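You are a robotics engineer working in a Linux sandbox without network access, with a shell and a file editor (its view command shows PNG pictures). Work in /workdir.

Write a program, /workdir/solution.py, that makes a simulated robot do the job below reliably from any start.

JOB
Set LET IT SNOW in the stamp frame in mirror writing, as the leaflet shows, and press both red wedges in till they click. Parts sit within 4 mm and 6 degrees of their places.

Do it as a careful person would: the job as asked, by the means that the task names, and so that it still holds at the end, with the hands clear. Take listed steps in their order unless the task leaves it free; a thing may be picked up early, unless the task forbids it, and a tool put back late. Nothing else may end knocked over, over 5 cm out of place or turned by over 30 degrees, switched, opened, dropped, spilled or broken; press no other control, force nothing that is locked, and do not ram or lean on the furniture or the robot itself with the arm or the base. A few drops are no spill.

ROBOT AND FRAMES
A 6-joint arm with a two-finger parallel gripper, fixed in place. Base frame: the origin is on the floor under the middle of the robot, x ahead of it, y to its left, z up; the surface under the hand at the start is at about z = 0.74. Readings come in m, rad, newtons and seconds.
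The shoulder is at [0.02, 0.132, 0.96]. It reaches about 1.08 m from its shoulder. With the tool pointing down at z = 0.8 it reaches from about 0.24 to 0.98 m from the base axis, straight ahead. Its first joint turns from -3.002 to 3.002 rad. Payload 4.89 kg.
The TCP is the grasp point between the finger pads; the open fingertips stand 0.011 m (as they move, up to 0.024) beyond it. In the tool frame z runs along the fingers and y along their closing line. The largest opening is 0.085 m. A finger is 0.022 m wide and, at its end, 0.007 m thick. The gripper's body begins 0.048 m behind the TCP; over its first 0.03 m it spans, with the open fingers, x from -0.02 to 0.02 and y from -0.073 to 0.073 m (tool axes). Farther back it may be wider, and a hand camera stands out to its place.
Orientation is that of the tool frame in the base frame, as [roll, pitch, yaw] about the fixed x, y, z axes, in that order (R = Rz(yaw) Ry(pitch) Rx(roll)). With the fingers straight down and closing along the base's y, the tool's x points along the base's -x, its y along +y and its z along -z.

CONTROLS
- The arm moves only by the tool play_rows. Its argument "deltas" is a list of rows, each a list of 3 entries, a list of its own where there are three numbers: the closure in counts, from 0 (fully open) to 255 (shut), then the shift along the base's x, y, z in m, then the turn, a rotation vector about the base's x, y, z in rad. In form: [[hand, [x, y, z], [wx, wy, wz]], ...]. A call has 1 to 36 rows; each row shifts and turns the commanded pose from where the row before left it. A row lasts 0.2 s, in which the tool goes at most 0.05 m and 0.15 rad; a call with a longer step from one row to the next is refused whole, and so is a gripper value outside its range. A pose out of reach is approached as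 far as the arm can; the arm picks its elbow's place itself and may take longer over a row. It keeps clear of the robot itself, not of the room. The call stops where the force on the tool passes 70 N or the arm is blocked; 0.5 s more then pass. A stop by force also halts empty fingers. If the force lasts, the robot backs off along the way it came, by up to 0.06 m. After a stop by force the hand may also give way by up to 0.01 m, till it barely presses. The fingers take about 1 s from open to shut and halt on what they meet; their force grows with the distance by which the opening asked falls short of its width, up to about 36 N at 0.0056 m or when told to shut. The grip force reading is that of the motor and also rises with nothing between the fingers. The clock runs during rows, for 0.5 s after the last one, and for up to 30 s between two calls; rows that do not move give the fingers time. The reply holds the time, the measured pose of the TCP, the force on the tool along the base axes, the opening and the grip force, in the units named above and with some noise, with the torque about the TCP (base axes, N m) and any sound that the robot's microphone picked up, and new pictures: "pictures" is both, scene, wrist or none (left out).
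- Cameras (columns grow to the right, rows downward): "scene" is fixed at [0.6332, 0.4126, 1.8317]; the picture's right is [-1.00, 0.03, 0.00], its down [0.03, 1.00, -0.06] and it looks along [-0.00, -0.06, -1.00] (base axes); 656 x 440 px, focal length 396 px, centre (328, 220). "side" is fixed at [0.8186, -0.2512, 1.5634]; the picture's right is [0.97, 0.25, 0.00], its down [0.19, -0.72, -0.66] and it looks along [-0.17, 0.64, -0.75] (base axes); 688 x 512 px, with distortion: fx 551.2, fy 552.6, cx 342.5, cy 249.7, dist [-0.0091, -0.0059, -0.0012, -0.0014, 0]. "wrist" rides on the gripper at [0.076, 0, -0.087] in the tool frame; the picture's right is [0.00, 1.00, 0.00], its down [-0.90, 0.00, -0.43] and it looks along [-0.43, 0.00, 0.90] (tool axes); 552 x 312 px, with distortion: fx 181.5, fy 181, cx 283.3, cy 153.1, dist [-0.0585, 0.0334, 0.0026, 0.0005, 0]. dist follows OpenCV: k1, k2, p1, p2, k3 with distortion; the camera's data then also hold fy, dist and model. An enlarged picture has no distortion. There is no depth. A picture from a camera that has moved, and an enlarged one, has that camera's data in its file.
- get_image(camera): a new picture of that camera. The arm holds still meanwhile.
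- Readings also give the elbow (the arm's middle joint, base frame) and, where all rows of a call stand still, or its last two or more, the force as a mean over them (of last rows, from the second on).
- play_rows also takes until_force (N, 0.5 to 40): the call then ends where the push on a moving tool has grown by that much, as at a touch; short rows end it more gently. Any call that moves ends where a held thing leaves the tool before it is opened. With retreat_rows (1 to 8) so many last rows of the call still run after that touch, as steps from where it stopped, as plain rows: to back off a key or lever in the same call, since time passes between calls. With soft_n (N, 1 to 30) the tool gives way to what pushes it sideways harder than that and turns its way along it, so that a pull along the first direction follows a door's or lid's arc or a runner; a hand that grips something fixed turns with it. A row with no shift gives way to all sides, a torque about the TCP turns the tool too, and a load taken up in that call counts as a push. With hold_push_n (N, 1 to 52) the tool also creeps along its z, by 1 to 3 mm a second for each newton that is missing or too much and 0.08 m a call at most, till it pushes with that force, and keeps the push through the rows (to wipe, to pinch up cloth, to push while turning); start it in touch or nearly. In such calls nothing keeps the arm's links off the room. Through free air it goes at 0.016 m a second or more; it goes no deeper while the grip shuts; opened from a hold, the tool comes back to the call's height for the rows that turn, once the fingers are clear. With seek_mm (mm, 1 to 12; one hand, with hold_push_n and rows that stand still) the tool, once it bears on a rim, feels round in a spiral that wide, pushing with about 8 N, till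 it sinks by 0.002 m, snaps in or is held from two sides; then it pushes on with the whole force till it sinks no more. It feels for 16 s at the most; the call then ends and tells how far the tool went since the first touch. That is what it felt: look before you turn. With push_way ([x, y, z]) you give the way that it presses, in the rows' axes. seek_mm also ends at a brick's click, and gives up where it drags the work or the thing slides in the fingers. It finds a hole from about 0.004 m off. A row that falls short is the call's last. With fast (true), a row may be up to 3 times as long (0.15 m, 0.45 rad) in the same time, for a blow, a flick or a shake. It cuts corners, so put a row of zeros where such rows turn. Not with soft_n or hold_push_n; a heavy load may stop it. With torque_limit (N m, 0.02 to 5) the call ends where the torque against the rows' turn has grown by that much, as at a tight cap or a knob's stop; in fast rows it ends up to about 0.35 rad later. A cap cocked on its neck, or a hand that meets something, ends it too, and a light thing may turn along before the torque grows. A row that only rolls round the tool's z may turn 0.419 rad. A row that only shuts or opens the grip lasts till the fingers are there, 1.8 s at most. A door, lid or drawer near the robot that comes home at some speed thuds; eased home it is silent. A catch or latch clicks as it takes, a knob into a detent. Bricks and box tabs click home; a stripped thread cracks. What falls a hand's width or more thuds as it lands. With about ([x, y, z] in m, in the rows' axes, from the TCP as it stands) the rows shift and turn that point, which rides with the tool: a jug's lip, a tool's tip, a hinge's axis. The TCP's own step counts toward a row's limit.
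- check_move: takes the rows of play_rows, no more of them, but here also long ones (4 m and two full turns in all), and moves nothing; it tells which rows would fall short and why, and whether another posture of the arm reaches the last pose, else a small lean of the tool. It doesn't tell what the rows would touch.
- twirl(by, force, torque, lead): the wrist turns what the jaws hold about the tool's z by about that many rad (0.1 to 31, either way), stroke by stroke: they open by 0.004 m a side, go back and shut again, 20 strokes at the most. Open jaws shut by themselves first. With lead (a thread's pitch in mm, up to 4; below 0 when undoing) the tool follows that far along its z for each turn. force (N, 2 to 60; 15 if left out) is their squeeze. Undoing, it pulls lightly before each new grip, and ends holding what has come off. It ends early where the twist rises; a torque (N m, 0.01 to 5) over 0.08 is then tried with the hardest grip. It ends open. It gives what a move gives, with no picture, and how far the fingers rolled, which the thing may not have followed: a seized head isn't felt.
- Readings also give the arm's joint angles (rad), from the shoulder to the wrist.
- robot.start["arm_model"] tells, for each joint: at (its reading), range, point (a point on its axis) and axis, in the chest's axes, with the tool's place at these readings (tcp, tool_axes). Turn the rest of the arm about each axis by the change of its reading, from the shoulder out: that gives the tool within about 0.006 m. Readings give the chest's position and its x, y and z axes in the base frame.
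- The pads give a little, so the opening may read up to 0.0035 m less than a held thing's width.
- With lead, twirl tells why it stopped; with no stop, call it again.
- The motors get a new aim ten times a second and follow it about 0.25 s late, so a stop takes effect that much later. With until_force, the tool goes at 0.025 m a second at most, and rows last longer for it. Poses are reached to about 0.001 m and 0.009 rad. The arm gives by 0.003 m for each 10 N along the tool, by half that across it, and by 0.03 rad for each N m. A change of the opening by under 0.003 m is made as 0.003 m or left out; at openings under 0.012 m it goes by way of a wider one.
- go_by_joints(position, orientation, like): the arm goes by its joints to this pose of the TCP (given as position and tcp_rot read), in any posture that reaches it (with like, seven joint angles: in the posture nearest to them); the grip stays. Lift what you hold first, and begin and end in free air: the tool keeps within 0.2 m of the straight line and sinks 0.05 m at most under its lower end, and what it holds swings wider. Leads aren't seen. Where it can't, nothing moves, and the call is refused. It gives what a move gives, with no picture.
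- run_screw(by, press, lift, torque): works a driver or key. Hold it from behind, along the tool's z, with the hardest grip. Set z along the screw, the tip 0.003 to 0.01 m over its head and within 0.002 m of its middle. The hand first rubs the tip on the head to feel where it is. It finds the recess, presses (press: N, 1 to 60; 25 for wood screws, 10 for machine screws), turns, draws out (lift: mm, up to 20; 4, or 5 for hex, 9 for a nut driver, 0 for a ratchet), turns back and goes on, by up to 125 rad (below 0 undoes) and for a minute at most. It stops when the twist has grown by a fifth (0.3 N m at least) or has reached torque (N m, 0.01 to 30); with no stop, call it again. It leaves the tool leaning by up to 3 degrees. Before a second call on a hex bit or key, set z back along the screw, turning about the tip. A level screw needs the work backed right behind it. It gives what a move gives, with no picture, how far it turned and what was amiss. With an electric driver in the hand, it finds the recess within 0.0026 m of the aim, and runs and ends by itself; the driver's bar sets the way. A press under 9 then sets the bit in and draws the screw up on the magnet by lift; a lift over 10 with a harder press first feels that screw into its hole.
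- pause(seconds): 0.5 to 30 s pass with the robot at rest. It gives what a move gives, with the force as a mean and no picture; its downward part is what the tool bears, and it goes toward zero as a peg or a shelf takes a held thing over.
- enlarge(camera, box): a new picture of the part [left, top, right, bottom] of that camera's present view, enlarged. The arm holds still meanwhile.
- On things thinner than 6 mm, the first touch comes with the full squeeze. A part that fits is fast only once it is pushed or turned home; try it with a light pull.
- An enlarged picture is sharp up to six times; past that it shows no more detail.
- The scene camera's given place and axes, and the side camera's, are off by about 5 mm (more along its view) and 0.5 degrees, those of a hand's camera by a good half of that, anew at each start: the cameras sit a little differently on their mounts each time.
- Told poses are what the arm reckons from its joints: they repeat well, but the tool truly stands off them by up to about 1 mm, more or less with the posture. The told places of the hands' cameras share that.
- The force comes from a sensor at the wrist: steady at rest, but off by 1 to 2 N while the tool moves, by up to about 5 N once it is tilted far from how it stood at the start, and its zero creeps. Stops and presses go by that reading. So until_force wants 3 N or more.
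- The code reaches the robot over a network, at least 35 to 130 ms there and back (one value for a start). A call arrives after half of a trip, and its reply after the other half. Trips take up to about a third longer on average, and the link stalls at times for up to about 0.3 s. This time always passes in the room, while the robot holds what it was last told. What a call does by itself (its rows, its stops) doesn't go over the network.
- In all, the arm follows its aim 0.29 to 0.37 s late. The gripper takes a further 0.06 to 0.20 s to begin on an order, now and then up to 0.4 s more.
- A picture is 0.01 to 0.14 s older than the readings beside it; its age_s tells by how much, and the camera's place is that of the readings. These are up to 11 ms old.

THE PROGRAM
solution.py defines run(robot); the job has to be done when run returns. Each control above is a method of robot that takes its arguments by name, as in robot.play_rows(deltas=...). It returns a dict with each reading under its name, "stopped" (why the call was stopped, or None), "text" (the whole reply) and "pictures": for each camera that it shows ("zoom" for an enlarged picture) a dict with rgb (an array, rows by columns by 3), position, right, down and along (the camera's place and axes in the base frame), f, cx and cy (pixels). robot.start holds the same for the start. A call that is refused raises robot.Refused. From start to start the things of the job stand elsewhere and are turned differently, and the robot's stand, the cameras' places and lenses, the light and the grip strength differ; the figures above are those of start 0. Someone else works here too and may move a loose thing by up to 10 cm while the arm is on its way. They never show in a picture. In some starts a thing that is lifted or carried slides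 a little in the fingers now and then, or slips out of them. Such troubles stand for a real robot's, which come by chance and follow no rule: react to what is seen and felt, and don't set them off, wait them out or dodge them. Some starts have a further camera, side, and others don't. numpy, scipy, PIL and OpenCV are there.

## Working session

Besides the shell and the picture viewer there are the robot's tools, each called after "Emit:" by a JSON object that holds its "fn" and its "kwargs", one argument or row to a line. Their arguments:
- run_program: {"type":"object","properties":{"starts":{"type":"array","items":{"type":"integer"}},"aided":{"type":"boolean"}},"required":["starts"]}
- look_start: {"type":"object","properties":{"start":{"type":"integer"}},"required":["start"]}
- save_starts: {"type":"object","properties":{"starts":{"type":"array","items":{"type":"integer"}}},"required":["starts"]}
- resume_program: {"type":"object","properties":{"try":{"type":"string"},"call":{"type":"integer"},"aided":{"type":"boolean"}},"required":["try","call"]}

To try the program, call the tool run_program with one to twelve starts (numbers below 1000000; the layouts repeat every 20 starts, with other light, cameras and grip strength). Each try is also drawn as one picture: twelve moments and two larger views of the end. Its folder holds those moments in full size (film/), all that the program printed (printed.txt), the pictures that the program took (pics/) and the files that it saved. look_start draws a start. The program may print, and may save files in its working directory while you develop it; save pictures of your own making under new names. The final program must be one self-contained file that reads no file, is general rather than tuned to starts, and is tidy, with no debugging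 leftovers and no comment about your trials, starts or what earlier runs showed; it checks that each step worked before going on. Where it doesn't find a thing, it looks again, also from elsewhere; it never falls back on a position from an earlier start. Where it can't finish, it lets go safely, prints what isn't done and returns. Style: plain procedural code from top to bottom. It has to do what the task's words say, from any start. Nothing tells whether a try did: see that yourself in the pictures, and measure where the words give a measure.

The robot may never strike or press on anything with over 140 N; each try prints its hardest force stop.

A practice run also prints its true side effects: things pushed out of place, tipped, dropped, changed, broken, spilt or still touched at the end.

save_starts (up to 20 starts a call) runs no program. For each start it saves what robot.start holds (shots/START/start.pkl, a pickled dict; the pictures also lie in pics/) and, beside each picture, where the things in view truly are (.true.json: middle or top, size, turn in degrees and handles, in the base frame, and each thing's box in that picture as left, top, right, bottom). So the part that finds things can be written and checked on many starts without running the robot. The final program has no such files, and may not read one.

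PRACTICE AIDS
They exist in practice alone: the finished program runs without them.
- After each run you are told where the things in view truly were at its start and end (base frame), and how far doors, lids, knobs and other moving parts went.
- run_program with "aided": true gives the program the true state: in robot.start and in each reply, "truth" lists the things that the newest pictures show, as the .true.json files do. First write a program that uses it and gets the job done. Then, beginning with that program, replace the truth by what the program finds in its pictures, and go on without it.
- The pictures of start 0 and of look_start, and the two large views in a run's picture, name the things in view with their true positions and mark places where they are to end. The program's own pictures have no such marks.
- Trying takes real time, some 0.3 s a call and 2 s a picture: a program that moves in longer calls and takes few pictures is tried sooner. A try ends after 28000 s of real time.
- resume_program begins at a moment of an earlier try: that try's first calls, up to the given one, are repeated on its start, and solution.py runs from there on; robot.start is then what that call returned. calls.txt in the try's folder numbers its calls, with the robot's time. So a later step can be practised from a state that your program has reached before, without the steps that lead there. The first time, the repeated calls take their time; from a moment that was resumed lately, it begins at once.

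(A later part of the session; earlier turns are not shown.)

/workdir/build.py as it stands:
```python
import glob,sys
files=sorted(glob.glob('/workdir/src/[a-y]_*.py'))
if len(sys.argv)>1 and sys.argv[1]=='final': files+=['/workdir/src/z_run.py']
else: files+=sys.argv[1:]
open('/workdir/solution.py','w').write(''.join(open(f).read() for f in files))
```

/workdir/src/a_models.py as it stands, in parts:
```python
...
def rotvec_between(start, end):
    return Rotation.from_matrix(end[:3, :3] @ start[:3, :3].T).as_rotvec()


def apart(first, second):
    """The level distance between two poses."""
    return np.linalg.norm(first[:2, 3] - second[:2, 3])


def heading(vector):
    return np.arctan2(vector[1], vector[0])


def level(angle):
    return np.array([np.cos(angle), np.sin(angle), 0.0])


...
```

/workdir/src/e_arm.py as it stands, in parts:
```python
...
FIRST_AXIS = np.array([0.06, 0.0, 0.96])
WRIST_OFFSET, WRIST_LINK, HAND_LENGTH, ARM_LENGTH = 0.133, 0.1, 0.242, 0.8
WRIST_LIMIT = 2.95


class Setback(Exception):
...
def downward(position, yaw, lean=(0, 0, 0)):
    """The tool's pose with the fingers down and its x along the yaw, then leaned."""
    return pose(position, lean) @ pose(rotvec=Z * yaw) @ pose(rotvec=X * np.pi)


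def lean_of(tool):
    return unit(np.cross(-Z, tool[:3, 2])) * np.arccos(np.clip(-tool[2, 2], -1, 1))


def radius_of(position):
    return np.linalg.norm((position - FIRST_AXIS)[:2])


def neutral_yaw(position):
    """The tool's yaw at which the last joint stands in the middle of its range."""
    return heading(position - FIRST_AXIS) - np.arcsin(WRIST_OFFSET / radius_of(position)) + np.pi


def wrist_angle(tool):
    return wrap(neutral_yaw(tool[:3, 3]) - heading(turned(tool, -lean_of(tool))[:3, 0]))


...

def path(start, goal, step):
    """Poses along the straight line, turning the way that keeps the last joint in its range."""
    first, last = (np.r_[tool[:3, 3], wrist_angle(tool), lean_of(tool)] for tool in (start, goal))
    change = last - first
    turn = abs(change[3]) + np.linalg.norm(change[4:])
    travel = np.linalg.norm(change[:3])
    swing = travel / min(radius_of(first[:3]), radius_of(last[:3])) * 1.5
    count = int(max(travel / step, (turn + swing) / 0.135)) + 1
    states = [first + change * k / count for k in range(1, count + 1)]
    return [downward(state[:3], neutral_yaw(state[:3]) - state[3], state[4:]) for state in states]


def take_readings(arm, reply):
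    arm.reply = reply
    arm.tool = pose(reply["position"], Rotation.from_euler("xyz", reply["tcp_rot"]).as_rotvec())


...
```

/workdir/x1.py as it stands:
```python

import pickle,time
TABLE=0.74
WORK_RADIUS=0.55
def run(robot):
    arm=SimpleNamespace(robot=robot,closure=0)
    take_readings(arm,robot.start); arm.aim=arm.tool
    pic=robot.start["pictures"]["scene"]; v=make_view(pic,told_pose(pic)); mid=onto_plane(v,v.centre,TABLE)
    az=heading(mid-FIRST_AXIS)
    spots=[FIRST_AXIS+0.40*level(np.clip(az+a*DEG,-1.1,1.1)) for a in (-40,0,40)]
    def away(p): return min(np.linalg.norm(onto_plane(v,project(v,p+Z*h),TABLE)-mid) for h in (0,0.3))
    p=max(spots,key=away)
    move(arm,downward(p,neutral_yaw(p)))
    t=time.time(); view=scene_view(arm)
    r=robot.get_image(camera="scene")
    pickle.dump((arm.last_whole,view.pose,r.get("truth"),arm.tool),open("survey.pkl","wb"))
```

Emit:
{"fn": "run_program", "kwargs": {
  "starts": [3,4,6,7,9,10,11,12,13,14,15,16],
  "aided": true
}}

```text
start 3: the program ran to its end; ended at 3 s after 11 calls; force stops 0; side effects: none; picture: runs/012_start3/film.png
truly, at the start (base frame, m): stamp frame middle [0.623, 0.393, 0.749], turned 133.0 degrees; letter l stamp middle [0.393, 0.494, 0.759], turned 46.0 degrees; letter e stamp middle [0.842, 0.148, 0.759], turned -34.0 degrees; letter t stamp middle [0.309, 0.581, 0.759], turned 45.0 degrees; blank spacer middle [0.697, 0.14, 0.757], turned 138.0 degrees; letter i stamp middle [0.806, 0.113, 0.759], turned -131.0 degrees; letter t stamp middle [0.29, 0.487, 0.759], turned 125.0 degrees; snowflake stamp middle [0.43, 0.464, 0.759], turned -131.0 degrees; letter s stamp middle [0.788, 0.045, 0.759], turned 96.0 degrees; letter n stamp middle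 [0.351, 0.424, 0.759], turned -130.0 degrees; letter o stamp middle [0.7, 0.215, 0.759], turned 89.0 degrees; letter w stamp middle [0.368, 0.537, 0.759], turned -128.0 degrees; snowflake stamp middle [0.771, 0.218, 0.759], turned 128.0 degrees; spacing bar middle [0.432, 0.586, 0.752], turned -49.0 degrees; spacing bar middle [0.843, 0.233, 0.752], turned -37.0 degrees; locking wedge middle [0.475, 0.482, 0.753], turned 76.0 degrees
truly, at the end (base frame, m): stamp frame middle [0.623, 0.393, 0.749], turned 133.0 degrees; letter l stamp middle [0.393, 0.494, 0.759], turned 46.0 degrees; letter e stamp middle [0.842, 0.148, 0.759], turned -34.0 degrees; letter t stamp middle [0.309, 0.581, 0.759], turned 45.0 degrees; blank spacer middle [0.697, 0.14, 0.757], turned 138.0 degrees; letter i stamp middle [0.806, 0.113, 0.759], turned -131.0 degrees; letter t stamp middle [0.29, 0.487, 0.759], turned 125.0 degrees; snowflake stamp middle [0.43, 0.464, 0.759], turned -131.0 degrees; letter s stamp middle [0.788, 0.045, 0.759], turned 96.0 degrees; letter n stamp middle [0.351, 0.424, 0.759], turned -130.0 degrees; letter o stamp middle [0.7, 0.215, 0.759], turned 89.0 degrees; letter w stamp middle [0.368, 0.537, 0.759], turned -128.0 degrees; snowflake stamp middle [0.771, 0.218, 0.759], turned 128.0 degrees; spacing bar middle [0.432, 0.586, 0.752], turned -49.0 degrees; spacing bar middle [0.843, 0.233, 0.752], turned -37.0 degrees; locking wedge middle [0.475, 0.482, 0.753], turned 76.0 degrees

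start 4: the program ran to its end; ended at 6 s after 18 calls; force stops 0; side effects: none; picture: runs/012_start4/film.png
truly, at the start (base frame, m): stamp frame middle [0.641, 0.465, 0.749], turned -100.0 degrees; letter l stamp middle [0.388, 0.678, 0.759], turned 102.0 degrees; letter e stamp middle [0.831, 0.15, 0.759], turned -154.0 degrees; letter t stamp middle [0.487, 0.599, 0.759], turned -125.0 degrees; blank spacer middle [0.752, 0.198, 0.757], turned 137.0 degrees; letter i stamp middle [0.788, 0.256, 0.759], turned -38.0 degrees; letter t stamp middle [0.42, 0.719, 0.759], turned -3.0 degrees; snowflake stamp middle [0.496, 0.657, 0.759], turned 71.0 degrees; letter s stamp middle [0.731, 0.29, 0.759], turned -109.0 degrees; letter n stamp middle [0.332, 0.64, 0.759], turned 154.0 degrees; letter o stamp middle [0.782, 0.325, 0.759], turned -45.0 degrees; letter w stamp middle [0.449, 0.673, 0.759], turned 134.0 degrees; snowflake stamp middle [0.689, 0.249, 0.759], turned -177.0 degrees; spacing bar middle [0.48, 0.737, 0.752], turned -43.0 degrees; spacing bar middle [0.895, 0.301, 0.752], turned -48.0 degrees; locking wedge middle [0.555, 0.657, 0.757], turned 47.0 degrees
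truly, at the end (base frame, m): stamp frame middle [0.641, 0.465, 0.749], turned -100.0 degrees; letter l stamp middle [0.388, 0.678, 0.759], turned 102.0 degrees; letter e stamp middle [0.831, 0.15, 0.759], turned -154.0 degrees; letter t stamp middle [0.487, 0.599, 0.759], turned -125.0 degrees; blank spacer middle [0.752, 0.198, 0.757], turned 137.0 degrees; letter i stamp middle [0.788, 0.256, 0.759], turned -38.0 degrees; letter t stamp middle [0.42, 0.719, 0.759], turned -3.0 degrees; snowflake stamp middle [0.496, 0.657, 0.759], turned 71.0 degrees; letter s stamp middle [0.731, 0.29, 0.759], turned -109.0 degrees; letter n stamp middle [0.332, 0.64, 0.759], turned 154.0 degrees; letter o stamp middle [0.782, 0.325, 0.759], turned -45.0 degrees; letter w stamp middle [0.449, 0.673, 0.759], turned 134.0 degrees; snowflake stamp middle [0.689, 0.249, 0.759], turned -177.0 degrees; spacing bar middle [0.48, 0.737, 0.752], turned -43.0 degrees; spacing bar middle [0.895, 0.301, 0.752], turned -48.0 degrees; locking wedge middle [0.555, 0.657, 0.757], turned 47.0 degrees

start 6: the program crashed; ended at 2 s after 1 calls; force stops 0; side effects: none; picture: runs/012_start6/film.png
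truly, at the start (base frame, m): stamp frame middle [0.638, 0.502, 0.749], turned -49.0 degrees; letter l stamp middle [0.523, 0.586, 0.754], turned 166.0 degrees; letter e stamp middle [0.843, 0.232, 0.759], turned 169.0 degrees; letter t stamp middle [0.375, 0.643, 0.759], turned 131.0 degrees; blank spacer middle [0.705, 0.251, 0.757], turned 58.0 degrees; letter i stamp middle [0.744, 0.318, 0.759], turned -54.0 degrees; letter t stamp middle [0.31, 0.678, 0.759], turned -48.0 degrees; snowflake stamp middle [0.445, 0.612, 0.759], turned -123.0 degrees; letter s stamp middle [0.784, 0.221, 0.759], turned -46.0 degrees; letter n stamp middle [0.368, 0.566, 0.759], turned -23.0 degrees; letter o stamp middle [0.736, 0.368, 0.759], turned -41.0 degrees; letter w stamp middle [0.371, 0.743, 0.759], turned 72.0 degrees; snowflake stamp middle [0.689, 0.338, 0.759], turned 161.0 degrees; spacing bar middle [0.453, 0.748, 0.752], turned -45.0 degrees; spacing bar middle [0.85, 0.351, 0.752], turned -45.0 degrees; locking wedge middle [0.55, 0.681, 0.753], turned 97.0 degrees
truly, at the end (base frame, m): stamp frame middle [0.638, 0.502, 0.749], turned -49.0 degrees; letter l stamp middle [0.523, 0.586, 0.754], turned 166.0 degrees; letter e stamp middle [0.843, 0.232, 0.759], turned 169.0 degrees; letter t stamp middle [0.375, 0.643, 0.759], turned 131.0 degrees; blank spacer middle [0.705, 0.251, 0.757], turned 58.0 degrees; letter i stamp middle [0.744, 0.318, 0.759], turned -54.0 degrees; letter t stamp middle [0.31, 0.678, 0.759], turned -48.0 degrees; snowflake stamp middle [0.445, 0.612, 0.759], turned -123.0 degrees; letter s stamp middle [0.784, 0.221, 0.759], turned -46.0 degrees; letter n stamp middle [0.368, 0.566, 0.759], turned -23.0 degrees; letter o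 stamp middle [0.736, 0.368, 0.759], turned -41.0 degrees; letter w stamp middle [0.371, 0.743, 0.759], turned 72.0 degrees; snowflake stamp middle [0.689, 0.338, 0.759], turned 161.0 degrees; spacing bar middle [0.453, 0.748, 0.752], turned -45.0 degrees; spacing bar middle [0.85, 0.351, 0.752], turned -45.0 degrees; locking wedge middle [0.55, 0.681, 0.753], turned 97.0 degrees
Traceback (most recent call last):
  File "solution.py", line 425, in run
    move(arm,downward(p,neutral_yaw(p)))
    ~~~~^^^^^^^^^^^^^^^^^^^^^^^^^^^^^^^^
  File "solution.py", line 379, in move
    raise Setback(f"the arm did not get where it was sent ({arm.reply['stopped']})")
<run_path>.Setback: the arm did not get where it was sent (None)

start 7: the program crashed; ended at 2 s after 1 calls; force stops 0; side effects: none; picture: runs/012_start7/film.png
truly, at the start (base frame, m): stamp frame middle [0.663, 0.349, 0.749], turned -45.0 degrees; letter l stamp middle [0.391, 0.466, 0.759], turned -7.0 degrees; letter e stamp middle [0.75, 0.17, 0.759], turned -178.0 degrees; letter t stamp middle [0.431, 0.549, 0.759], turned -73.0 degrees; blank spacer middle [0.815, 0.164, 0.757], turned 129.0 degrees; letter i stamp middle [0.903, 0.192, 0.759], turned 103.0 degrees; letter t stamp middle [0.37, 0.55, 0.759], turned 34.0 degrees; snowflake stamp middle [0.513, 0.492, 0.759], turned -143.0 degrees; letter s stamp middle [0.813, 0.08, 0.759], turned 137.0 degrees; letter n stamp middle [0.557, 0.469, 0.759], turned 98.0 degrees; letter o stamp middle [0.736, 0.257, 0.754], turned 140.0 degrees; letter w stamp middle [0.645, 0.498, 0.754], turned 80.0 degrees; snowflake stamp middle [0.855, 0.028, 0.759], turned 61.0 degrees; spacing bar middle [0.479, 0.616, 0.752], turned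 -39.0 degrees; spacing bar middle [0.931, 0.23, 0.752], turned 144.0 degrees; locking wedge middle [0.592, 0.557, 0.753], turned 35.0 degrees
truly, at the end (base frame, m): stamp frame middle [0.663, 0.349, 0.749], turned -45.0 degrees; letter l stamp middle [0.391, 0.466, 0.759], turned -7.0 degrees; letter e stamp middle [0.75, 0.17, 0.759], turned -178.0 degrees; letter t stamp middle [0.431, 0.549, 0.759], turned -73.0 degrees; blank spacer middle [0.815, 0.164, 0.757], turned 129.0 degrees; letter i stamp middle [0.903, 0.192, 0.759], turned 103.0 degrees; letter t stamp middle [0.37, 0.55, 0.759], turned 34.0 degrees; snowflake stamp middle [0.513, 0.492, 0.759], turned -143.0 degrees; letter s stamp middle [0.813, 0.08, 0.759], turned 137.0 degrees; letter n stamp middle [0.557, 0.469, 0.759], turned 98.0 degrees; letter o stamp middle [0.736, 0.257, 0.754], turned 140.0 degrees; letter w stamp middle [0.645, 0.498, 0.754], turned 80.0 degrees; snowflake stamp middle [0.855, 0.028, 0.759], turned 61.0 degrees; spacing bar middle [0.479, 0.616, 0.752], turned -39.0 degrees; spacing bar middle [0.931, 0.23, 0.752], turned 144.0 degrees; locking wedge middle [0.592, 0.557, 0.753], turned 35.0 degrees
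Traceback (most recent call last):
  File "solution.py", line 425, in run
    move(arm,downward(p,neutral_yaw(p)))
    ~~~~^^^^^^^^^^^^^^^^^^^^^^^^^^^^^^^^
  File "solution.py", line 379, in move
    raise Setback(f"the arm did not get where it was sent ({arm.reply['stopped']})")
<run_path>.Setback: the arm did not get where it was sent (None)

start 9: the program ran to its end; ended at 5 s after 11 calls; force stops 0; side effects: none; picture: runs/012_start9/film.png
truly, at the start (base frame, m): stamp frame middle [0.646, 0.357, 0.749], turned -46.0 degrees; letter l stamp middle [0.442, 0.446, 0.759], turned -25.0 degrees; letter e stamp middle [0.862, 0.04, 0.759], turned 72.0 degrees; letter t stamp middle [0.354, 0.551, 0.759], turned -168.0 degrees; blank spacer middle [0.851, 0.133, 0.757], turned 39.0 degrees; letter i stamp middle [0.776, 0.138, 0.759], turned -102.0 degrees; letter t stamp middle [0.396, 0.395, 0.759], turned 71.0 degrees; snowflake stamp middle [0.327, 0.497, 0.759], turned 56.0 degrees; letter s stamp middle [0.746, 0.034, 0.759], turned 130.0 degrees; letter n stamp middle [0.468, 0.398, 0.759], turned -154.0 degrees; letter o stamp middle [0.708, 0.226, 0.754], turned -30.0 degrees; letter w stamp middle [0.474, 0.511, 0.759], turned -128.0 degrees; snowflake stamp middle [0.691, 0.096, 0.759], turned 60.0 degrees; spacing bar middle [0.496, 0.566, 0.752], turned -58.0 degrees; spacing bar middle [0.89, 0.151, 0.752], turned -50.0 degrees; locking wedge middle [0.554, 0.492, 0.757], turned 46.0 degrees
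truly, at the end (base frame, m): stamp frame middle [0.646, 0.357, 0.749], turned -46.0 degrees; letter l stamp middle [0.442, 0.446, 0.759], turned -25.0 degrees; letter e stamp middle [0.862, 0.04, 0.759], turned 72.0 degrees; letter t stamp middle [0.354, 0.551, 0.759], turned -168.0 degrees; blank spacer middle [0.851, 0.133, 0.757], turned 39.0 degrees; letter i stamp middle [0.776, 0.138, 0.759], turned -102.0 degrees; letter t stamp middle [0.396, 0.395, 0.759], turned 71.0 degrees; snowflake stamp middle [0.327, 0.497, 0.759], turned 56.0 degrees; letter s stamp middle [0.746, 0.034, 0.759], turned 130.0 degrees; letter n stamp middle [0.468, 0.398, 0.759], turned -154.0 degrees; letter o stamp middle [0.708, 0.226, 0.754], turned -30.0 degrees; letter w stamp middle [0.474, 0.511, 0.759], turned -128.0 degrees; snowflake stamp middle [0.691, 0.096, 0.759], turned 60.0 degrees; spacing bar middle [0.496, 0.566, 0.752], turned -58.0 degrees; spacing bar middle [0.89, 0.151, 0.752], turned -50.0 degrees; locking wedge middle [0.554, 0.492, 0.757], turned 46.0 degrees

start 10: the program ran to its end; ended at 5 s after 11 calls; force stops 0; side effects: none; picture: runs/012_start10/film.png
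truly, at the start (base frame, m): stamp frame middle [0.654, 0.419, 0.749], turned -41.0 degrees; letter l stamp middle [0.464, 0.564, 0.759], turned 74.0 degrees; letter e stamp middle [0.908, 0.207, 0.759], turned -174.0 degrees; letter t stamp middle [0.4, 0.644, 0.759], turned 110.0 degrees; blank spacer middle [0.793, 0.296, 0.757], turned 38.0 degrees; letter i stamp middle [0.949, 0.281, 0.759], turned -120.0 degrees; letter t stamp middle [0.349, 0.617, 0.759], turned 84.0 degrees; snowflake stamp middle [0.589, 0.64, 0.759], turned 132.0 degrees; letter s stamp middle [0.86, 0.112, 0.759], turned -71.0 degrees; letter n stamp middle [0.472, 0.492, 0.759], turned -138.0 degrees; letter o stamp middle [0.723, 0.312, 0.754], turned -52.0 degrees; letter w stamp middle [0.409, 0.522, 0.759], turned 37.0 degrees; snowflake stamp middle [0.881, 0.253, 0.759], turned -15.0 degrees; spacing bar middle [0.505, 0.723, 0.752], turned 131.0 degrees; spacing bar middle [0.855, 0.289, 0.752], turned -129.0 degrees; locking wedge middle [0.44, 0.618, 0.753], turned -126.0 degrees
truly, at the end (base frame, m): stamp frame middle [0.654, 0.419, 0.749], turned -41.0 degrees; letter l stamp middle [0.464, 0.564, 0.759], turned 74.0 degrees; letter e stamp middle [0.908, 0.207, 0.759], turned -174.0 degrees; letter t stamp middle [0.4, 0.644, 0.759], turned 110.0 degrees; blank spacer middle [0.793, 0.296, 0.757], turned 38.0 degrees; letter i stamp middle [0.949, 0.281, 0.759], turned -120.0 degrees; letter t stamp middle [0.349, 0.617, 0.759], turned 84.0 degrees; snowflake stamp middle [0.589, 0.64, 0.759], turned 132.0 degrees; letter s stamp middle [0.86, 0.112, 0.759], turned -71.0 degrees; letter n stamp middle [0.472, 0.492, 0.759], turned -138.0 degrees; letter o stamp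 middle [0.723, 0.312, 0.754], turned -52.0 degrees; letter w stamp middle [0.409, 0.522, 0.759], turned 37.0 degrees; snowflake stamp middle [0.881, 0.253, 0.759], turned -15.0 degrees; spacing bar middle [0.505, 0.723, 0.752], turned 131.0 degrees; spacing bar middle [0.855, 0.289, 0.752], turned -129.0 degrees; locking wedge middle [0.44, 0.618, 0.753], turned -126.0 degrees

start 11: the program ran to its end; ended at 2 s after 11 calls; force stops 0; side effects: none; picture: runs/012_start11/film.png
truly, at the start (base frame, m): stamp frame middle [0.597, -0.217, 0.749], turned -92.0 degrees; letter l stamp middle [0.528, 0.047, 0.759], turned 1.0 degrees; letter e stamp middle [0.618, -0.573, 0.759], turned -33.0 degrees; letter t stamp middle [0.672, -0.082, 0.754], turned 87.0 degrees; blank spacer middle [0.505, -0.478, 0.757], turned -11.0 degrees; letter i stamp middle [0.647, -0.451, 0.759], turned 100.0 degrees; letter t stamp middle [0.577, 0.061, 0.759], turned -153.0 degrees; snowflake stamp middle [0.646, -0.011, 0.759], turned 4.0 degrees; letter s stamp middle [0.594, -0.442, 0.759], turned 105.0 degrees; letter n stamp middle [0.517, 0.147, 0.759], turned 49.0 degrees; letter o stamp middle [0.676, -0.337, 0.754], turned -135.0 degrees; letter w stamp middle [0.535, 0.004, 0.759], turned -91.0 degrees; snowflake stamp middle [0.576, -0.394, 0.759], turned 56.0 degrees; spacing bar middle [0.693, 0.084, 0.752], turned -90.0 degrees; spacing bar middle [0.699, -0.503, 0.752], turned -90.0 degrees; locking wedge middle [0.7, -0.021, 0.753], turned -141.0 degrees
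truly, at the end (base frame, m): stamp frame middle [0.597, -0.217, 0.749], turned -92.0 degrees; letter l stamp middle [0.528, 0.047, 0.759], turned 1.0 degrees; letter e stamp middle [0.618, -0.573, 0.759], turned -33.0 degrees; letter t stamp middle [0.672, -0.082, 0.754], turned 87.0 degrees; blank spacer middle [0.505, -0.478, 0.757], turned -11.0 degrees; letter i stamp middle [0.647, -0.451, 0.759], turned 100.0 degrees; letter t stamp middle [0.577, 0.061, 0.759], turned -153.0 degrees; snowflake stamp middle [0.646, -0.011, 0.759], turned 4.0 degrees; letter s stamp middle [0.594, -0.442, 0.759], turned 105.0 degrees; letter n stamp middle [0.517, 0.147, 0.759], turned 49.0 degrees; letter o stamp middle [0.676, -0.337, 0.754], turned -135.0 degrees; letter w stamp middle [0.535, 0.004, 0.759], turned -91.0 degrees; snowflake stamp middle [0.576, -0.394, 0.759], turned 56.0 degrees; spacing bar middle [0.693, 0.084, 0.752], turned -90.0 degrees; spacing bar middle [0.699, -0.503, 0.752], turned -90.0 degrees; locking wedge middle [0.7, -0.021, 0.753], turned -141.0 degrees

start 12: the program ran to its end; ended at 6 s after 18 calls; force stops 0; side effects: none; picture: runs/012_start12/film.png
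truly, at the start (base frame, m): stamp frame middle [0.635, 0.316, 0.749], turned 83.0 degrees; letter l stamp middle [0.468, 0.673, 0.759], turned -37.0 degrees; letter e stamp middle [0.92, 0.148, 0.759], turned -84.0 degrees; letter t stamp middle [0.442, 0.629, 0.759], turned 140.0 degrees; blank spacer middle [0.805, 0.117, 0.757], turned -47.0 degrees; letter i stamp middle [0.846, 0.017, 0.759], turned 111.0 degrees; letter t stamp middle [0.417, 0.567, 0.759], turned -153.0 degrees; snowflake stamp middle [0.554, 0.52, 0.759], turned -112.0 degrees; letter s stamp middle [0.809, 0.062, 0.759], turned 174.0 degrees; letter n stamp middle [0.509, 0.422, 0.759], turned 71.0 degrees; letter o stamp middle [0.833, 0.217, 0.759], turned -131.0 degrees; letter w stamp middle [0.442, 0.466, 0.759], turned 14.0 degrees; snowflake stamp middle [0.877, 0.183, 0.759], turned -163.0 degrees; spacing bar middle [0.554, 0.587, 0.752], turned 141.0 degrees; spacing bar middle [0.933, 0.199, 0.752], turned -49.0 degrees; locking wedge middle [0.343, 0.519, 0.753], turned -52.0 degrees
truly, at the end (base frame, m): stamp frame middle [0.635, 0.316, 0.749], turned 83.0 degrees; letter l stamp middle [0.468, 0.673, 0.759], turned -37.0 degrees; letter e stamp middle [0.92, 0.148, 0.759], turned -84.0 degrees; letter t stamp middle [0.442, 0.629, 0.759], turned 140.0 degrees; blank spacer middle [0.805, 0.117, 0.757], turned -47.0 degrees; letter i stamp middle [0.846, 0.017, 0.759], turned 111.0 degrees; letter t stamp middle [0.417, 0.567, 0.759], turned -153.0 degrees; snowflake stamp middle [0.554, 0.52, 0.759], turned -112.0 degrees; letter s stamp middle [0.809, 0.062, 0.759], turned 174.0 degrees; letter n stamp middle [0.509, 0.422, 0.759], turned 71.0 degrees; letter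 o stamp middle [0.833, 0.217, 0.759], turned -131.0 degrees; letter w stamp middle [0.442, 0.466, 0.759], turned 14.0 degrees; snowflake stamp middle [0.877, 0.183, 0.759], turned -163.0 degrees; spacing bar middle [0.554, 0.587, 0.752], turned 141.0 degrees; spacing bar middle [0.933, 0.199, 0.752], turned -49.0 degrees; locking wedge middle [0.343, 0.519, 0.753], turned -52.0 degrees

start 13: the program ran to its end; ended at 6 s after 11 calls; force stops 0; side effects: none; picture: runs/012_start13/film.png
truly, at the start (base frame, m): stamp frame middle [0.615, -0.21, 0.749], turned -91.0 degrees; letter l stamp middle [0.539, 0.045, 0.759], turned 157.0 degrees; letter e stamp middle [0.658, -0.412, 0.759], turned 166.0 degrees; letter t stamp middle [0.605, 0.01, 0.759], turned -59.0 degrees; blank spacer middle [0.63, -0.588, 0.757], turned -88.0 degrees; letter i stamp middle [0.624, -0.521, 0.759], turned -8.0 degrees; letter t stamp middle [0.532, 0.119, 0.759], turned 34.0 degrees; snowflake stamp middle [0.609, 0.134, 0.759], turned 164.0 degrees; letter s stamp middle [0.528, -0.558, 0.759], turned 45.0 degrees; letter n stamp middle [0.597, -0.042, 0.759], turned 170.0 degrees; letter o stamp middle [0.511, -0.394, 0.759], turned -56.0 degrees; letter w stamp middle [0.626, 0.063, 0.759], turned 43.0 degrees; snowflake stamp middle [0.581, -0.34, 0.754], turned 11.0 degrees; spacing bar middle [0.7, 0.072, 0.752], turned -82.0 degrees; spacing bar middle [0.706, -0.509, 0.752], turned -88.0 degrees; locking wedge middle [0.68, 0.0, 0.753], turned 97.0 degrees
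truly, at the end (base frame, m): stamp frame middle [0.615, -0.21, 0.749], turned -91.0 degrees; letter l stamp middle [0.539, 0.045, 0.759], turned 157.0 degrees; letter e stamp middle [0.658, -0.412, 0.759], turned 166.0 degrees; letter t stamp middle [0.605, 0.01, 0.759], turned -59.0 degrees; blank spacer middle [0.63, -0.588, 0.757], turned -88.0 degrees; letter i stamp middle [0.624, -0.521, 0.759], turned -8.0 degrees; letter t stamp middle [0.532, 0.119, 0.759], turned 34.0 degrees; snowflake stamp middle [0.609, 0.134, 0.759], turned 164.0 degrees; letter s stamp middle [0.528, -0.558, 0.759], turned 45.0 degrees; letter n stamp middle [0.597, -0.042, 0.759], turned 170.0 degrees; letter o stamp middle [0.511, -0.394, 0.759], turned -56.0 degrees; letter w stamp middle [0.626, 0.063, 0.759], turned 43.0 degrees; snowflake stamp middle [0.581, -0.34, 0.754], turned 11.0 degrees; spacing bar middle [0.7, 0.072, 0.752], turned -82.0 degrees; spacing bar middle [0.706, -0.509, 0.752], turned -88.0 degrees; locking wedge middle [0.68, 0.0, 0.753], turned 97.0 degrees

start 14: the program crashed; ended at 2 s after 1 calls; force stops 0; side effects: none; picture: runs/012_start14/film.png
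truly, at the start (base frame, m): stamp frame middle [0.464, 0.389, 0.749], turned 48.0 degrees; letter l stamp middle [0.291, 0.495, 0.759], turned -14.0 degrees; letter e stamp middle [0.685, 0.112, 0.759], turned -16.0 degrees; letter t stamp middle [0.264, 0.68, 0.759], turned -130.0 degrees; blank spacer middle [0.547, 0.291, 0.752], turned -157.0 degrees; letter i stamp middle [0.648, 0.393, 0.754], turned -133.0 degrees; letter t stamp middle [0.21, 0.551, 0.759], turned -93.0 degrees; snowflake stamp middle [0.375, 0.584, 0.759], turned -29.0 degrees; letter s stamp middle [0.665, 0.206, 0.759], turned 72.0 degrees; letter n stamp middle [0.331, 0.554, 0.759], turned 19.0 degrees; letter o stamp middle [0.638, 0.311, 0.759], turned 65.0 degrees; letter w stamp middle [0.323, 0.652, 0.759], turned -103.0 degrees; snowflake stamp middle [0.721, 0.368, 0.759], turned 45.0 degrees; spacing bar middle [0.334, 0.692, 0.752], turned -33.0 degrees; spacing bar middle [0.781, 0.194, 0.752], turned 44.0 degrees; locking wedge middle [0.256, 0.639, 0.753], turned -46.0 degrees
truly, at the end (base frame, m): stamp frame middle [0.464, 0.389, 0.749], turned 48.0 degrees; letter l stamp middle [0.291, 0.495, 0.759], turned -14.0 degrees; letter e stamp middle [0.685, 0.112, 0.759], turned -16.0 degrees; letter t stamp middle [0.264, 0.68, 0.759], turned -130.0 degrees; blank spacer middle [0.547, 0.291, 0.752], turned -157.0 degrees; letter i stamp middle [0.648, 0.393, 0.754], turned -133.0 degrees; letter t stamp middle [0.21, 0.551, 0.759], turned -93.0 degrees; snowflake stamp middle [0.375, 0.584, 0.759], turned -29.0 degrees; letter s stamp middle [0.665, 0.206, 0.759], turned 72.0 degrees; letter n stamp middle [0.331, 0.554, 0.759], turned 19.0 degrees; letter o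 stamp middle [0.638, 0.311, 0.759], turned 65.0 degrees; letter w stamp middle [0.323, 0.652, 0.759], turned -103.0 degrees; snowflake stamp middle [0.721, 0.368, 0.759], turned 45.0 degrees; spacing bar middle [0.334, 0.692, 0.752], turned -33.0 degrees; spacing bar middle [0.781, 0.194, 0.752], turned 44.0 degrees; locking wedge middle [0.256, 0.639, 0.753], turned -46.0 degrees
Traceback (most recent call last):
  File "solution.py", line 425, in run
    move(arm,downward(p,neutral_yaw(p)))
    ~~~~^^^^^^^^^^^^^^^^^^^^^^^^^^^^^^^^
  File "solution.py", line 379, in move
    raise Setback(f"the arm did not get where it was sent ({arm.reply['stopped']})")
<run_path>.Setback: the arm did not get where it was sent (None)

start 15: the program ran to its end; ended at 5 s after 11 calls; force stops 0; side effects: none; picture: runs/012_start15/film.png
truly, at the start (base frame, m): stamp frame middle [0.723, 0.401, 0.749], turned 149.0 degrees; letter l stamp middle [0.474, 0.544, 0.759], turned 28.0 degrees; letter e stamp middle [0.865, 0.078, 0.759], turned 142.0 degrees; letter t stamp middle [0.511, 0.613, 0.759], turned 176.0 degrees; blank spacer middle [0.962, 0.123, 0.757], turned 37.0 degrees; letter i stamp middle [0.872, 0.297, 0.759], turned -131.0 degrees; letter t stamp middle [0.44, 0.574, 0.759], turned -35.0 degrees; snowflake stamp middle [0.55, 0.571, 0.759], turned 49.0 degrees; letter s stamp middle [0.889, 0.13, 0.759], turned 143.0 degrees; letter n stamp middle [0.594, 0.523, 0.759], turned 88.0 degrees; letter o stamp middle [0.841, 0.251, 0.759], turned -41.0 degrees; letter w stamp middle [0.524, 0.379, 0.754], turned 90.0 degrees; snowflake stamp middle [0.753, 0.172, 0.759], turned 171.0 degrees; spacing bar middle [0.542, 0.65, 0.752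], turned -33.0 degrees; spacing bar middle [0.955, 0.235, 0.752], turned -45.0 degrees; locking wedge middle [0.455, 0.483, 0.753], turned 101.0 degrees
truly, at the end (base frame, m): stamp frame middle [0.723, 0.401, 0.749], turned 149.0 degrees; letter l stamp middle [0.474, 0.544, 0.759], turned 28.0 degrees; letter e stamp middle [0.865, 0.078, 0.759], turned 142.0 degrees; letter t stamp middle [0.511, 0.613, 0.759], turned 176.0 degrees; blank spacer middle [0.962, 0.123, 0.757], turned 37.0 degrees; letter i stamp middle [0.872, 0.297, 0.759], turned -131.0 degrees; letter t stamp middle [0.44, 0.574, 0.759], turned -35.0 degrees; snowflake stamp middle [0.55, 0.571, 0.759], turned 49.0 degrees; letter s stamp middle [0.889, 0.13, 0.759], turned 143.0 degrees; letter n stamp middle [0.594, 0.523, 0.759], turned 88.0 degrees; letter o stamp middle [0.841, 0.251, 0.759], turned -41.0 degrees; letter w stamp middle [0.524, 0.379, 0.754], turned 90.0 degrees; snowflake stamp middle [0.753, 0.172, 0.759], turned 171.0 degrees; spacing bar middle [0.542, 0.65, 0.752], turned -33.0 degrees; spacing bar middle [0.955, 0.235, 0.752], turned -45.0 degrees; locking wedge middle [0.455, 0.483, 0.753], turned 101.0 degrees

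start 16: the program ran to its end; ended at 5 s after 11 calls; force stops 0; side effects: none; picture: runs/012_start16/film.png
truly, at the start (base frame, m): stamp frame middle [0.696, 0.544, 0.749], turned 156.0 degrees; letter l stamp middle [0.415, 0.592, 0.759], turned -34.0 degrees; letter e stamp middle [0.826, 0.331, 0.759], turned 142.0 degrees; letter t stamp middle [0.525, 0.682, 0.759], turned -152.0 degrees; blank spacer middle [0.88, 0.209, 0.757], turned -171.0 degrees; letter i stamp middle [0.873, 0.295, 0.759], turned -88.0 degrees; letter t stamp middle [0.362, 0.704, 0.759], turned 156.0 degrees; snowflake stamp middle [0.489, 0.591, 0.759], turned 72.0 degrees; letter s stamp middle [0.855, 0.166, 0.759], turned 47.0 degrees; letter n stamp middle [0.452, 0.549, 0.759], turned -150.0 degrees; letter o stamp middle [0.783, 0.358, 0.759], turned 105.0 degrees; letter w stamp middle [0.4, 0.673, 0.759], turned 4.0 degrees; snowflake stamp middle [0.734, 0.395, 0.754], turned 136.0 degrees; spacing bar middle [0.523, 0.748, 0.752], turned -45.0 degrees; spacing bar middle [0.921, 0.351, 0.752], turned -45.0 degrees; locking wedge middle [0.457, 0.735, 0.753], turned -7.0 degrees
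truly, at the end (base frame, m): stamp frame middle [0.696, 0.544, 0.749], turned 156.0 degrees; letter l stamp middle [0.415, 0.592, 0.759], turned -34.0 degrees; letter e stamp middle [0.826, 0.331, 0.759], turned 142.0 degrees; letter t stamp middle [0.525, 0.682, 0.759], turned -152.0 degrees; blank spacer middle [0.88, 0.209, 0.757], turned -171.0 degrees; letter i stamp middle [0.873, 0.295, 0.759], turned -88.0 degrees; letter t stamp middle [0.362, 0.704, 0.759], turned 156.0 degrees; snowflake stamp middle [0.489, 0.591, 0.759], turned 72.0 degrees; letter s stamp middle [0.855, 0.166, 0.759], turned 47.0 degrees; letter n stamp middle [0.452, 0.549, 0.759], turned -150.0 degrees; letter o stamp middle [0.783, 0.358, 0.759], turned 105.0 degrees; letter w stamp middle [0.4, 0.673, 0.759], turned 4.0 degrees; snowflake stamp middle [0.734, 0.395, 0.754], turned 136.0 degrees; spacing bar middle [0.523, 0.748, 0.752], turned -45.0 degrees; spacing bar middle [0.921, 0.351, 0.752], turned -45.0 degrees; locking wedge middle [0.457, 0.735, 0.753], turned -7.0 degrees
```

```bash
cd /workdir && python3 - <<'EOF'
s=open('src/e_arm.py').read()
a=s.index("def path("); b=s.index("def take_readings")
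s=s[:a]+'''def between(start, goal, count):
    """Poses along the straight line, wide of the robot's body and with the last joint in its range."""
    first, last = (np.r_[tool[:3, 3], wrist_angle(tool), lean_of(tool)] for tool in (start, goal))
    nearest = min(BODY_RADIUS, radius_of(first[:3]), radius_of(last[:3]))
    poses = []
    for state in np.linspace(first, last, count + 1):
        position = state[:3] + level(heading(state[:3] - FIRST_AXIS)) * max(nearest - radius_of(state[:3]), 0)
        poses.append(downward(position, neutral_yaw(position) - state[3], state[4:]))
    return poses


def path(start, goal, step):
    """The poses after the start, no more than the step and one row's turn apart."""
    coarse = between(start, goal, 12)
    rows = max(max(np.linalg.norm((b - a)[:3, 3]) / step, np.linalg.norm(rotvec_between(a, b)) / 0.135)
               for a, b in zip(coarse, coarse[1:]))
    return between(start, goal, int(12 * rows) + 1)[1:]


'''+s[b:]
s=s.replace("WRIST_LIMIT = 2.95\n","WRIST_LIMIT = 2.95\nBODY_RADIUS = 0.4\n")
open('src/e_arm.py','w').write(s)
EOF
python3 build.py x1.py
```

```text
(no output)
```

Emit:
{"fn": "run_program", "kwargs": {
  "starts": [6,7,14,17,18,19],
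  "aided": true
}}

```text
start 6: the program ran to its end; ended at 6 s after 18 calls; force stops 0; side effects: none; picture: runs/013_start6/film.png
truly, at the start (base frame, m): stamp frame middle [0.638, 0.502, 0.749], turned -49.0 degrees; letter l stamp middle [0.523, 0.586, 0.754], turned 166.0 degrees; letter e stamp middle [0.843, 0.232, 0.759], turned 169.0 degrees; letter t stamp middle [0.375, 0.643, 0.759], turned 131.0 degrees; blank spacer middle [0.705, 0.251, 0.757], turned 58.0 degrees; letter i stamp middle [0.744, 0.318, 0.759], turned -54.0 degrees; letter t stamp middle [0.31, 0.678, 0.759], turned -48.0 degrees; snowflake stamp middle [0.445, 0.612, 0.759], turned -123.0 degrees; letter s stamp middle [0.784, 0.221, 0.759], turned -46.0 degrees; letter n stamp middle [0.368, 0.566, 0.759], turned -23.0 degrees; letter o stamp middle [0.736, 0.368, 0.759], turned -41.0 degrees; letter w stamp middle [0.371, 0.743, 0.759], turned 72.0 degrees; snowflake stamp middle [0.689, 0.338, 0.759], turned 161.0 degrees; spacing bar middle [0.453, 0.748, 0.752], turned -45.0 degrees; spacing bar middle [0.85, 0.351, 0.752], turned -45.0 degrees; locking wedge middle [0.55, 0.681, 0.753], turned 97.0 degrees
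truly, at the end (base frame, m): stamp frame middle [0.638, 0.502, 0.749], turned -49.0 degrees; letter l stamp middle [0.523, 0.586, 0.754], turned 166.0 degrees; letter e stamp middle [0.843, 0.232, 0.759], turned 169.0 degrees; letter t stamp middle [0.375, 0.643, 0.759], turned 131.0 degrees; blank spacer middle [0.705, 0.251, 0.757], turned 58.0 degrees; letter i stamp middle [0.744, 0.318, 0.759], turned -54.0 degrees; letter t stamp middle [0.31, 0.678, 0.759], turned -48.0 degrees; snowflake stamp middle [0.445, 0.612, 0.759], turned -123.0 degrees; letter s stamp middle [0.784, 0.221, 0.759], turned -46.0 degrees; letter n stamp middle [0.368, 0.566, 0.759], turned -23.0 degrees; letter o stamp middle [0.736, 0.368, 0.759], turned -41.0 degrees; letter w stamp middle [0.371, 0.743, 0.759], turned 72.0 degrees; snowflake stamp middle [0.689, 0.338, 0.759], turned 161.0 degrees; spacing bar middle [0.453, 0.748, 0.752], turned -45.0 degrees; spacing bar middle [0.85, 0.351, 0.752], turned -45.0 degrees; locking wedge middle [0.55, 0.681, 0.753], turned 97.0 degrees

start 7: the program ran to its end; ended at 7 s after 11 calls; force stops 0; side effects: none; picture: runs/013_start7/film.png
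truly, at the start (base frame, m): stamp frame middle [0.663, 0.349, 0.749], turned -45.0 degrees; letter l stamp middle [0.391, 0.466, 0.759], turned -7.0 degrees; letter e stamp middle [0.75, 0.17, 0.759], turned -178.0 degrees; letter t stamp middle [0.431, 0.549, 0.759], turned -73.0 degrees; blank spacer middle [0.815, 0.164, 0.757], turned 129.0 degrees; letter i stamp middle [0.903, 0.192, 0.759], turned 103.0 degrees; letter t stamp middle [0.37, 0.55, 0.759], turned 34.0 degrees; snowflake stamp middle [0.513, 0.492, 0.759], turned -143.0 degrees; letter s stamp middle [0.813, 0.08, 0.759], turned 137.0 degrees; letter n stamp middle [0.557, 0.469, 0.759], turned 98.0 degrees; letter o stamp middle [0.736, 0.257, 0.754], turned 140.0 degrees; letter w stamp middle [0.645, 0.498, 0.754], turned 80.0 degrees; snowflake stamp middle [0.855, 0.028, 0.759], turned 61.0 degrees; spacing bar middle [0.479, 0.616, 0.752], turned -39.0 degrees; spacing bar middle [0.931, 0.23, 0.752], turned 144.0 degrees; locking wedge middle [0.592, 0.557, 0.753], turned 35.0 degrees
truly, at the end (base frame, m): stamp frame middle [0.663, 0.349, 0.749], turned -45.0 degrees; letter l stamp middle [0.391, 0.466, 0.759], turned -7.0 degrees; letter e stamp middle [0.75, 0.17, 0.759], turned -178.0 degrees; letter t stamp middle [0.431, 0.549, 0.759], turned -73.0 degrees; blank spacer middle [0.815, 0.164, 0.757], turned 129.0 degrees; letter i stamp middle [0.903, 0.192, 0.759], turned 103.0 degrees; letter t stamp middle [0.37, 0.55, 0.759], turned 34.0 degrees; snowflake stamp middle [0.513, 0.492, 0.759], turned -143.0 degrees; letter s stamp middle [0.813, 0.08, 0.759], turned 137.0 degrees; letter n stamp middle [0.557, 0.469, 0.759], turned 98.0 degrees; letter o stamp middle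 [0.736, 0.257, 0.754], turned 140.0 degrees; letter w stamp middle [0.645, 0.498, 0.754], turned 80.0 degrees; snowflake stamp middle [0.855, 0.028, 0.759], turned 61.0 degrees; spacing bar middle [0.479, 0.616, 0.752], turned -39.0 degrees; spacing bar middle [0.931, 0.23, 0.752], turned 144.0 degrees; locking wedge middle [0.592, 0.557, 0.753], turned 35.0 degrees

start 14: the program ran to its end; ended at 6 s after 11 calls; force stops 0; side effects: none; picture: runs/013_start14/film.png
truly, at the start (base frame, m): stamp frame middle [0.464, 0.389, 0.749], turned 48.0 degrees; letter l stamp middle [0.291, 0.495, 0.759], turned -14.0 degrees; letter e stamp middle [0.685, 0.112, 0.759], turned -16.0 degrees; letter t stamp middle [0.264, 0.68, 0.759], turned -130.0 degrees; blank spacer middle [0.547, 0.291, 0.752], turned -157.0 degrees; letter i stamp middle [0.648, 0.393, 0.754], turned -133.0 degrees; letter t stamp middle [0.21, 0.551, 0.759], turned -93.0 degrees; snowflake stamp middle [0.375, 0.584, 0.759], turned -29.0 degrees; letter s stamp middle [0.665, 0.206, 0.759], turned 72.0 degrees; letter n stamp middle [0.331, 0.554, 0.759], turned 19.0 degrees; letter o stamp middle [0.638, 0.311, 0.759], turned 65.0 degrees; letter w stamp middle [0.323, 0.652, 0.759], turned -103.0 degrees; snowflake stamp middle [0.721, 0.368, 0.759], turned 45.0 degrees; spacing bar middle [0.334, 0.692, 0.752], turned -33.0 degrees; spacing bar middle [0.781, 0.194, 0.752], turned 44.0 degrees; locking wedge middle [0.256, 0.639, 0.753], turned -46.0 degrees
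truly, at the end (base frame, m): stamp frame middle [0.464, 0.389, 0.749], turned 48.0 degrees; letter l stamp middle [0.291, 0.495, 0.759], turned -14.0 degrees; letter e stamp middle [0.685, 0.112, 0.759], turned -16.0 degrees; letter t stamp middle [0.264, 0.68, 0.759], turned -130.0 degrees; blank spacer middle [0.547, 0.291, 0.752], turned -157.0 degrees; letter i stamp middle [0.648, 0.393, 0.754], turned -133.0 degrees; letter t stamp middle [0.21, 0.551, 0.759], turned -93.0 degrees; snowflake stamp middle [0.375, 0.584, 0.759], turned -29.0 degrees; letter s stamp middle [0.665, 0.206, 0.759], turned 72.0 degrees; letter n stamp middle [0.331, 0.554, 0.759], turned 19.0 degrees; letter o stamp middle [0.638, 0.311, 0.759], turned 65.0 degrees; letter w stamp middle [0.323, 0.652, 0.759], turned -103.0 degrees; snowflake stamp middle [0.721, 0.368, 0.759], turned 45.0 degrees; spacing bar middle [0.334, 0.692, 0.752], turned -33.0 degrees; spacing bar middle [0.781, 0.194, 0.752], turned 44.0 degrees; locking wedge middle [0.256, 0.639, 0.753], turned -46.0 degrees

start 17: the program ran to its end; ended at 4 s after 11 calls; force stops 0; side effects: none; picture: runs/013_start17/film.png
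truly, at the start (base frame, m): stamp frame middle [0.571, 0.415, 0.749], turned -45.0 degrees; letter l stamp middle [0.361, 0.523, 0.759], turned 31.0 degrees; letter e stamp middle [0.874, 0.206, 0.759], turned -159.0 degrees; letter t stamp middle [0.444, 0.567, 0.759], turned -80.0 degrees; blank spacer middle [0.783, 0.122, 0.757], turned -112.0 degrees; letter i stamp middle [0.766, 0.239, 0.759], turned 52.0 degrees; letter t stamp middle [0.298, 0.639, 0.759], turned -72.0 degrees; snowflake stamp middle [0.428, 0.641, 0.759], turned 89.0 degrees; letter s stamp middle [0.805, 0.183, 0.759], turned 1.0 degrees; letter n stamp middle [0.444, 0.495, 0.759], turned -48.0 degrees; letter o stamp middle [0.834, 0.243, 0.759], turned -74.0 degrees; letter w stamp middle [0.374, 0.589, 0.759], turned 32.0 degrees; snowflake stamp middle [0.684, 0.285, 0.759], turned -6.0 degrees; spacing bar middle [0.453, 0.677, 0.752], turned -45.0 degrees; spacing bar middle [0.851, 0.301, 0.752], turned -40.0 degrees; locking wedge middle [0.512, 0.558, 0.753], turned 49.0 degrees
truly, at the end (base frame, m): stamp frame middle [0.571, 0.415, 0.749], turned -45.0 degrees; letter l stamp middle [0.361, 0.523, 0.759], turned 31.0 degrees; letter e stamp middle [0.874, 0.206, 0.759], turned -159.0 degrees; letter t stamp middle [0.444, 0.567, 0.759], turned -80.0 degrees; blank spacer middle [0.783, 0.122, 0.757], turned -112.0 degrees; letter i stamp middle [0.766, 0.239, 0.759], turned 52.0 degrees; letter t stamp middle [0.298, 0.639, 0.759], turned -72.0 degrees; snowflake stamp middle [0.428, 0.641, 0.759], turned 89.0 degrees; letter s stamp middle [0.805, 0.183, 0.759], turned 1.0 degrees; letter n stamp middle [0.444, 0.495, 0.759], turned -48.0 degrees; letter o stamp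 middle [0.834, 0.243, 0.759], turned -74.0 degrees; letter w stamp middle [0.374, 0.589, 0.759], turned 32.0 degrees; snowflake stamp middle [0.684, 0.285, 0.759], turned -6.0 degrees; spacing bar middle [0.453, 0.677, 0.752], turned -45.0 degrees; spacing bar middle [0.851, 0.301, 0.752], turned -40.0 degrees; locking wedge middle [0.512, 0.558, 0.753], turned 49.0 degrees

start 18: the program ran to its end; ended at 6 s after 11 calls; force stops 0; side effects: none; picture: runs/013_start18/film.png
truly, at the start (base frame, m): stamp frame middle [0.671, 0.417, 0.749], turned -137.0 degrees; letter l stamp middle [0.531, 0.583, 0.759], turned 0.0 degrees; letter e stamp middle [0.83, 0.076, 0.759], turned -109.0 degrees; letter t stamp middle [0.436, 0.717, 0.759], turned -131.0 degrees; blank spacer middle [0.803, 0.129, 0.757], turned -79.0 degrees; letter i stamp middle [0.841, 0.182, 0.759], turned 54.0 degrees; letter t stamp middle [0.426, 0.578, 0.759], turned 175.0 degrees; snowflake stamp middle [0.587, 0.53, 0.754], turned 157.0 degrees; letter s stamp middle [0.877, 0.138, 0.759], turned 52.0 degrees; letter n stamp middle [0.466, 0.499, 0.759], turned 59.0 degrees; letter o stamp middle [0.788, 0.276, 0.759], turned -38.0 degrees; letter w stamp middle [0.372, 0.632, 0.759], turned 162.0 degrees; snowflake stamp middle [0.696, 0.194, 0.759], turned 135.0 degrees; spacing bar middle [0.505, 0.652, 0.752], turned 66.0 degrees; spacing bar middle [0.903, 0.264, 0.752], turned -42.0 degrees; locking wedge middle [0.552, 0.479, 0.748], turned 64.0 degrees
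truly, at the end (base frame, m): stamp frame middle [0.671, 0.417, 0.749], turned -137.0 degrees; letter l stamp middle [0.531, 0.583, 0.759], turned 0.0 degrees; letter e stamp middle [0.83, 0.076, 0.759], turned -109.0 degrees; letter t stamp middle [0.436, 0.717, 0.759], turned -131.0 degrees; blank spacer middle [0.803, 0.129, 0.757], turned -79.0 degrees; letter i stamp middle [0.841, 0.182, 0.759], turned 54.0 degrees; letter t stamp middle [0.426, 0.578, 0.759], turned 175.0 degrees; snowflake stamp middle [0.587, 0.53, 0.754], turned 157.0 degrees; letter s stamp middle [0.877, 0.138, 0.759], turned 52.0 degrees; letter n stamp middle [0.466, 0.499, 0.759], turned 59.0 degrees; letter o stamp middle [0.788, 0.276, 0.759], turned -38.0 degrees; letter w stamp middle [0.372, 0.632, 0.759], turned 162.0 degrees; snowflake stamp middle [0.696, 0.194, 0.759], turned 135.0 degrees; spacing bar middle [0.505, 0.652, 0.752], turned 66.0 degrees; spacing bar middle [0.903, 0.264, 0.752], turned -42.0 degrees; locking wedge middle [0.552, 0.479, 0.748], turned 64.0 degrees

start 19: the program ran to its end; ended at 2 s after 11 calls; force stops 0; side effects: none; picture: runs/013_start19/film.png
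truly, at the start (base frame, m): stamp frame middle [0.676, 0.357, 0.749], turned -28.0 degrees; letter l stamp middle [0.445, 0.517, 0.759], turned 81.0 degrees; letter e stamp middle [0.92, 0.097, 0.759], turned -41.0 degrees; letter t stamp middle [0.448, 0.585, 0.759], turned 99.0 degrees; blank spacer middle [0.84, 0.106, 0.757], turned -104.0 degrees; letter i stamp middle [0.869, 0.147, 0.759], turned -43.0 degrees; letter t stamp middle [0.383, 0.536, 0.759], turned -47.0 degrees; snowflake stamp middle [0.555, 0.467, 0.759], turned -80.0 degrees; letter s stamp middle [0.863, 0.038, 0.759], turned -46.0 degrees; letter n stamp middle [0.487, 0.436, 0.759], turned -46.0 degrees; letter o stamp middle [0.852, 0.197, 0.759], turned -179.0 degrees; letter w stamp middle [0.525, 0.54, 0.759], turned 119.0 degrees; snowflake stamp middle [0.811, 0.163, 0.759], turned 100.0 degrees; spacing bar middle [0.523, 0.609, 0.752], turned -44.0 degrees; spacing bar middle [0.931, 0.182, 0.752], turned -44.0 degrees; locking wedge middle [0.508, 0.496, 0.753], turned -64.0 degrees
truly, at the end (base frame, m): stamp frame middle [0.676, 0.357, 0.749], turned -28.0 degrees; letter l stamp middle [0.445, 0.517, 0.759], turned 81.0 degrees; letter e stamp middle [0.92, 0.097, 0.759], turned -41.0 degrees; letter t stamp middle [0.448, 0.585, 0.759], turned 99.0 degrees; blank spacer middle [0.84, 0.106, 0.757], turned -104.0 degrees; letter i stamp middle [0.869, 0.147, 0.759], turned -43.0 degrees; letter t stamp middle [0.383, 0.536, 0.759], turned -47.0 degrees; snowflake stamp middle [0.555, 0.467, 0.759], turned -80.0 degrees; letter s stamp middle [0.863, 0.038, 0.759], turned -46.0 degrees; letter n stamp middle [0.487, 0.436, 0.759], turned -46.0 degrees; letter o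 stamp middle [0.852, 0.197, 0.759], turned -179.0 degrees; letter w stamp middle [0.525, 0.54, 0.759], turned 119.0 degrees; snowflake stamp middle [0.811, 0.163, 0.759], turned 100.0 degrees; spacing bar middle [0.523, 0.609, 0.752], turned -44.0 degrees; spacing bar middle [0.931, 0.182, 0.752], turned -44.0 degrees; locking wedge middle [0.508, 0.496, 0.753], turned -64.0 degrees
```

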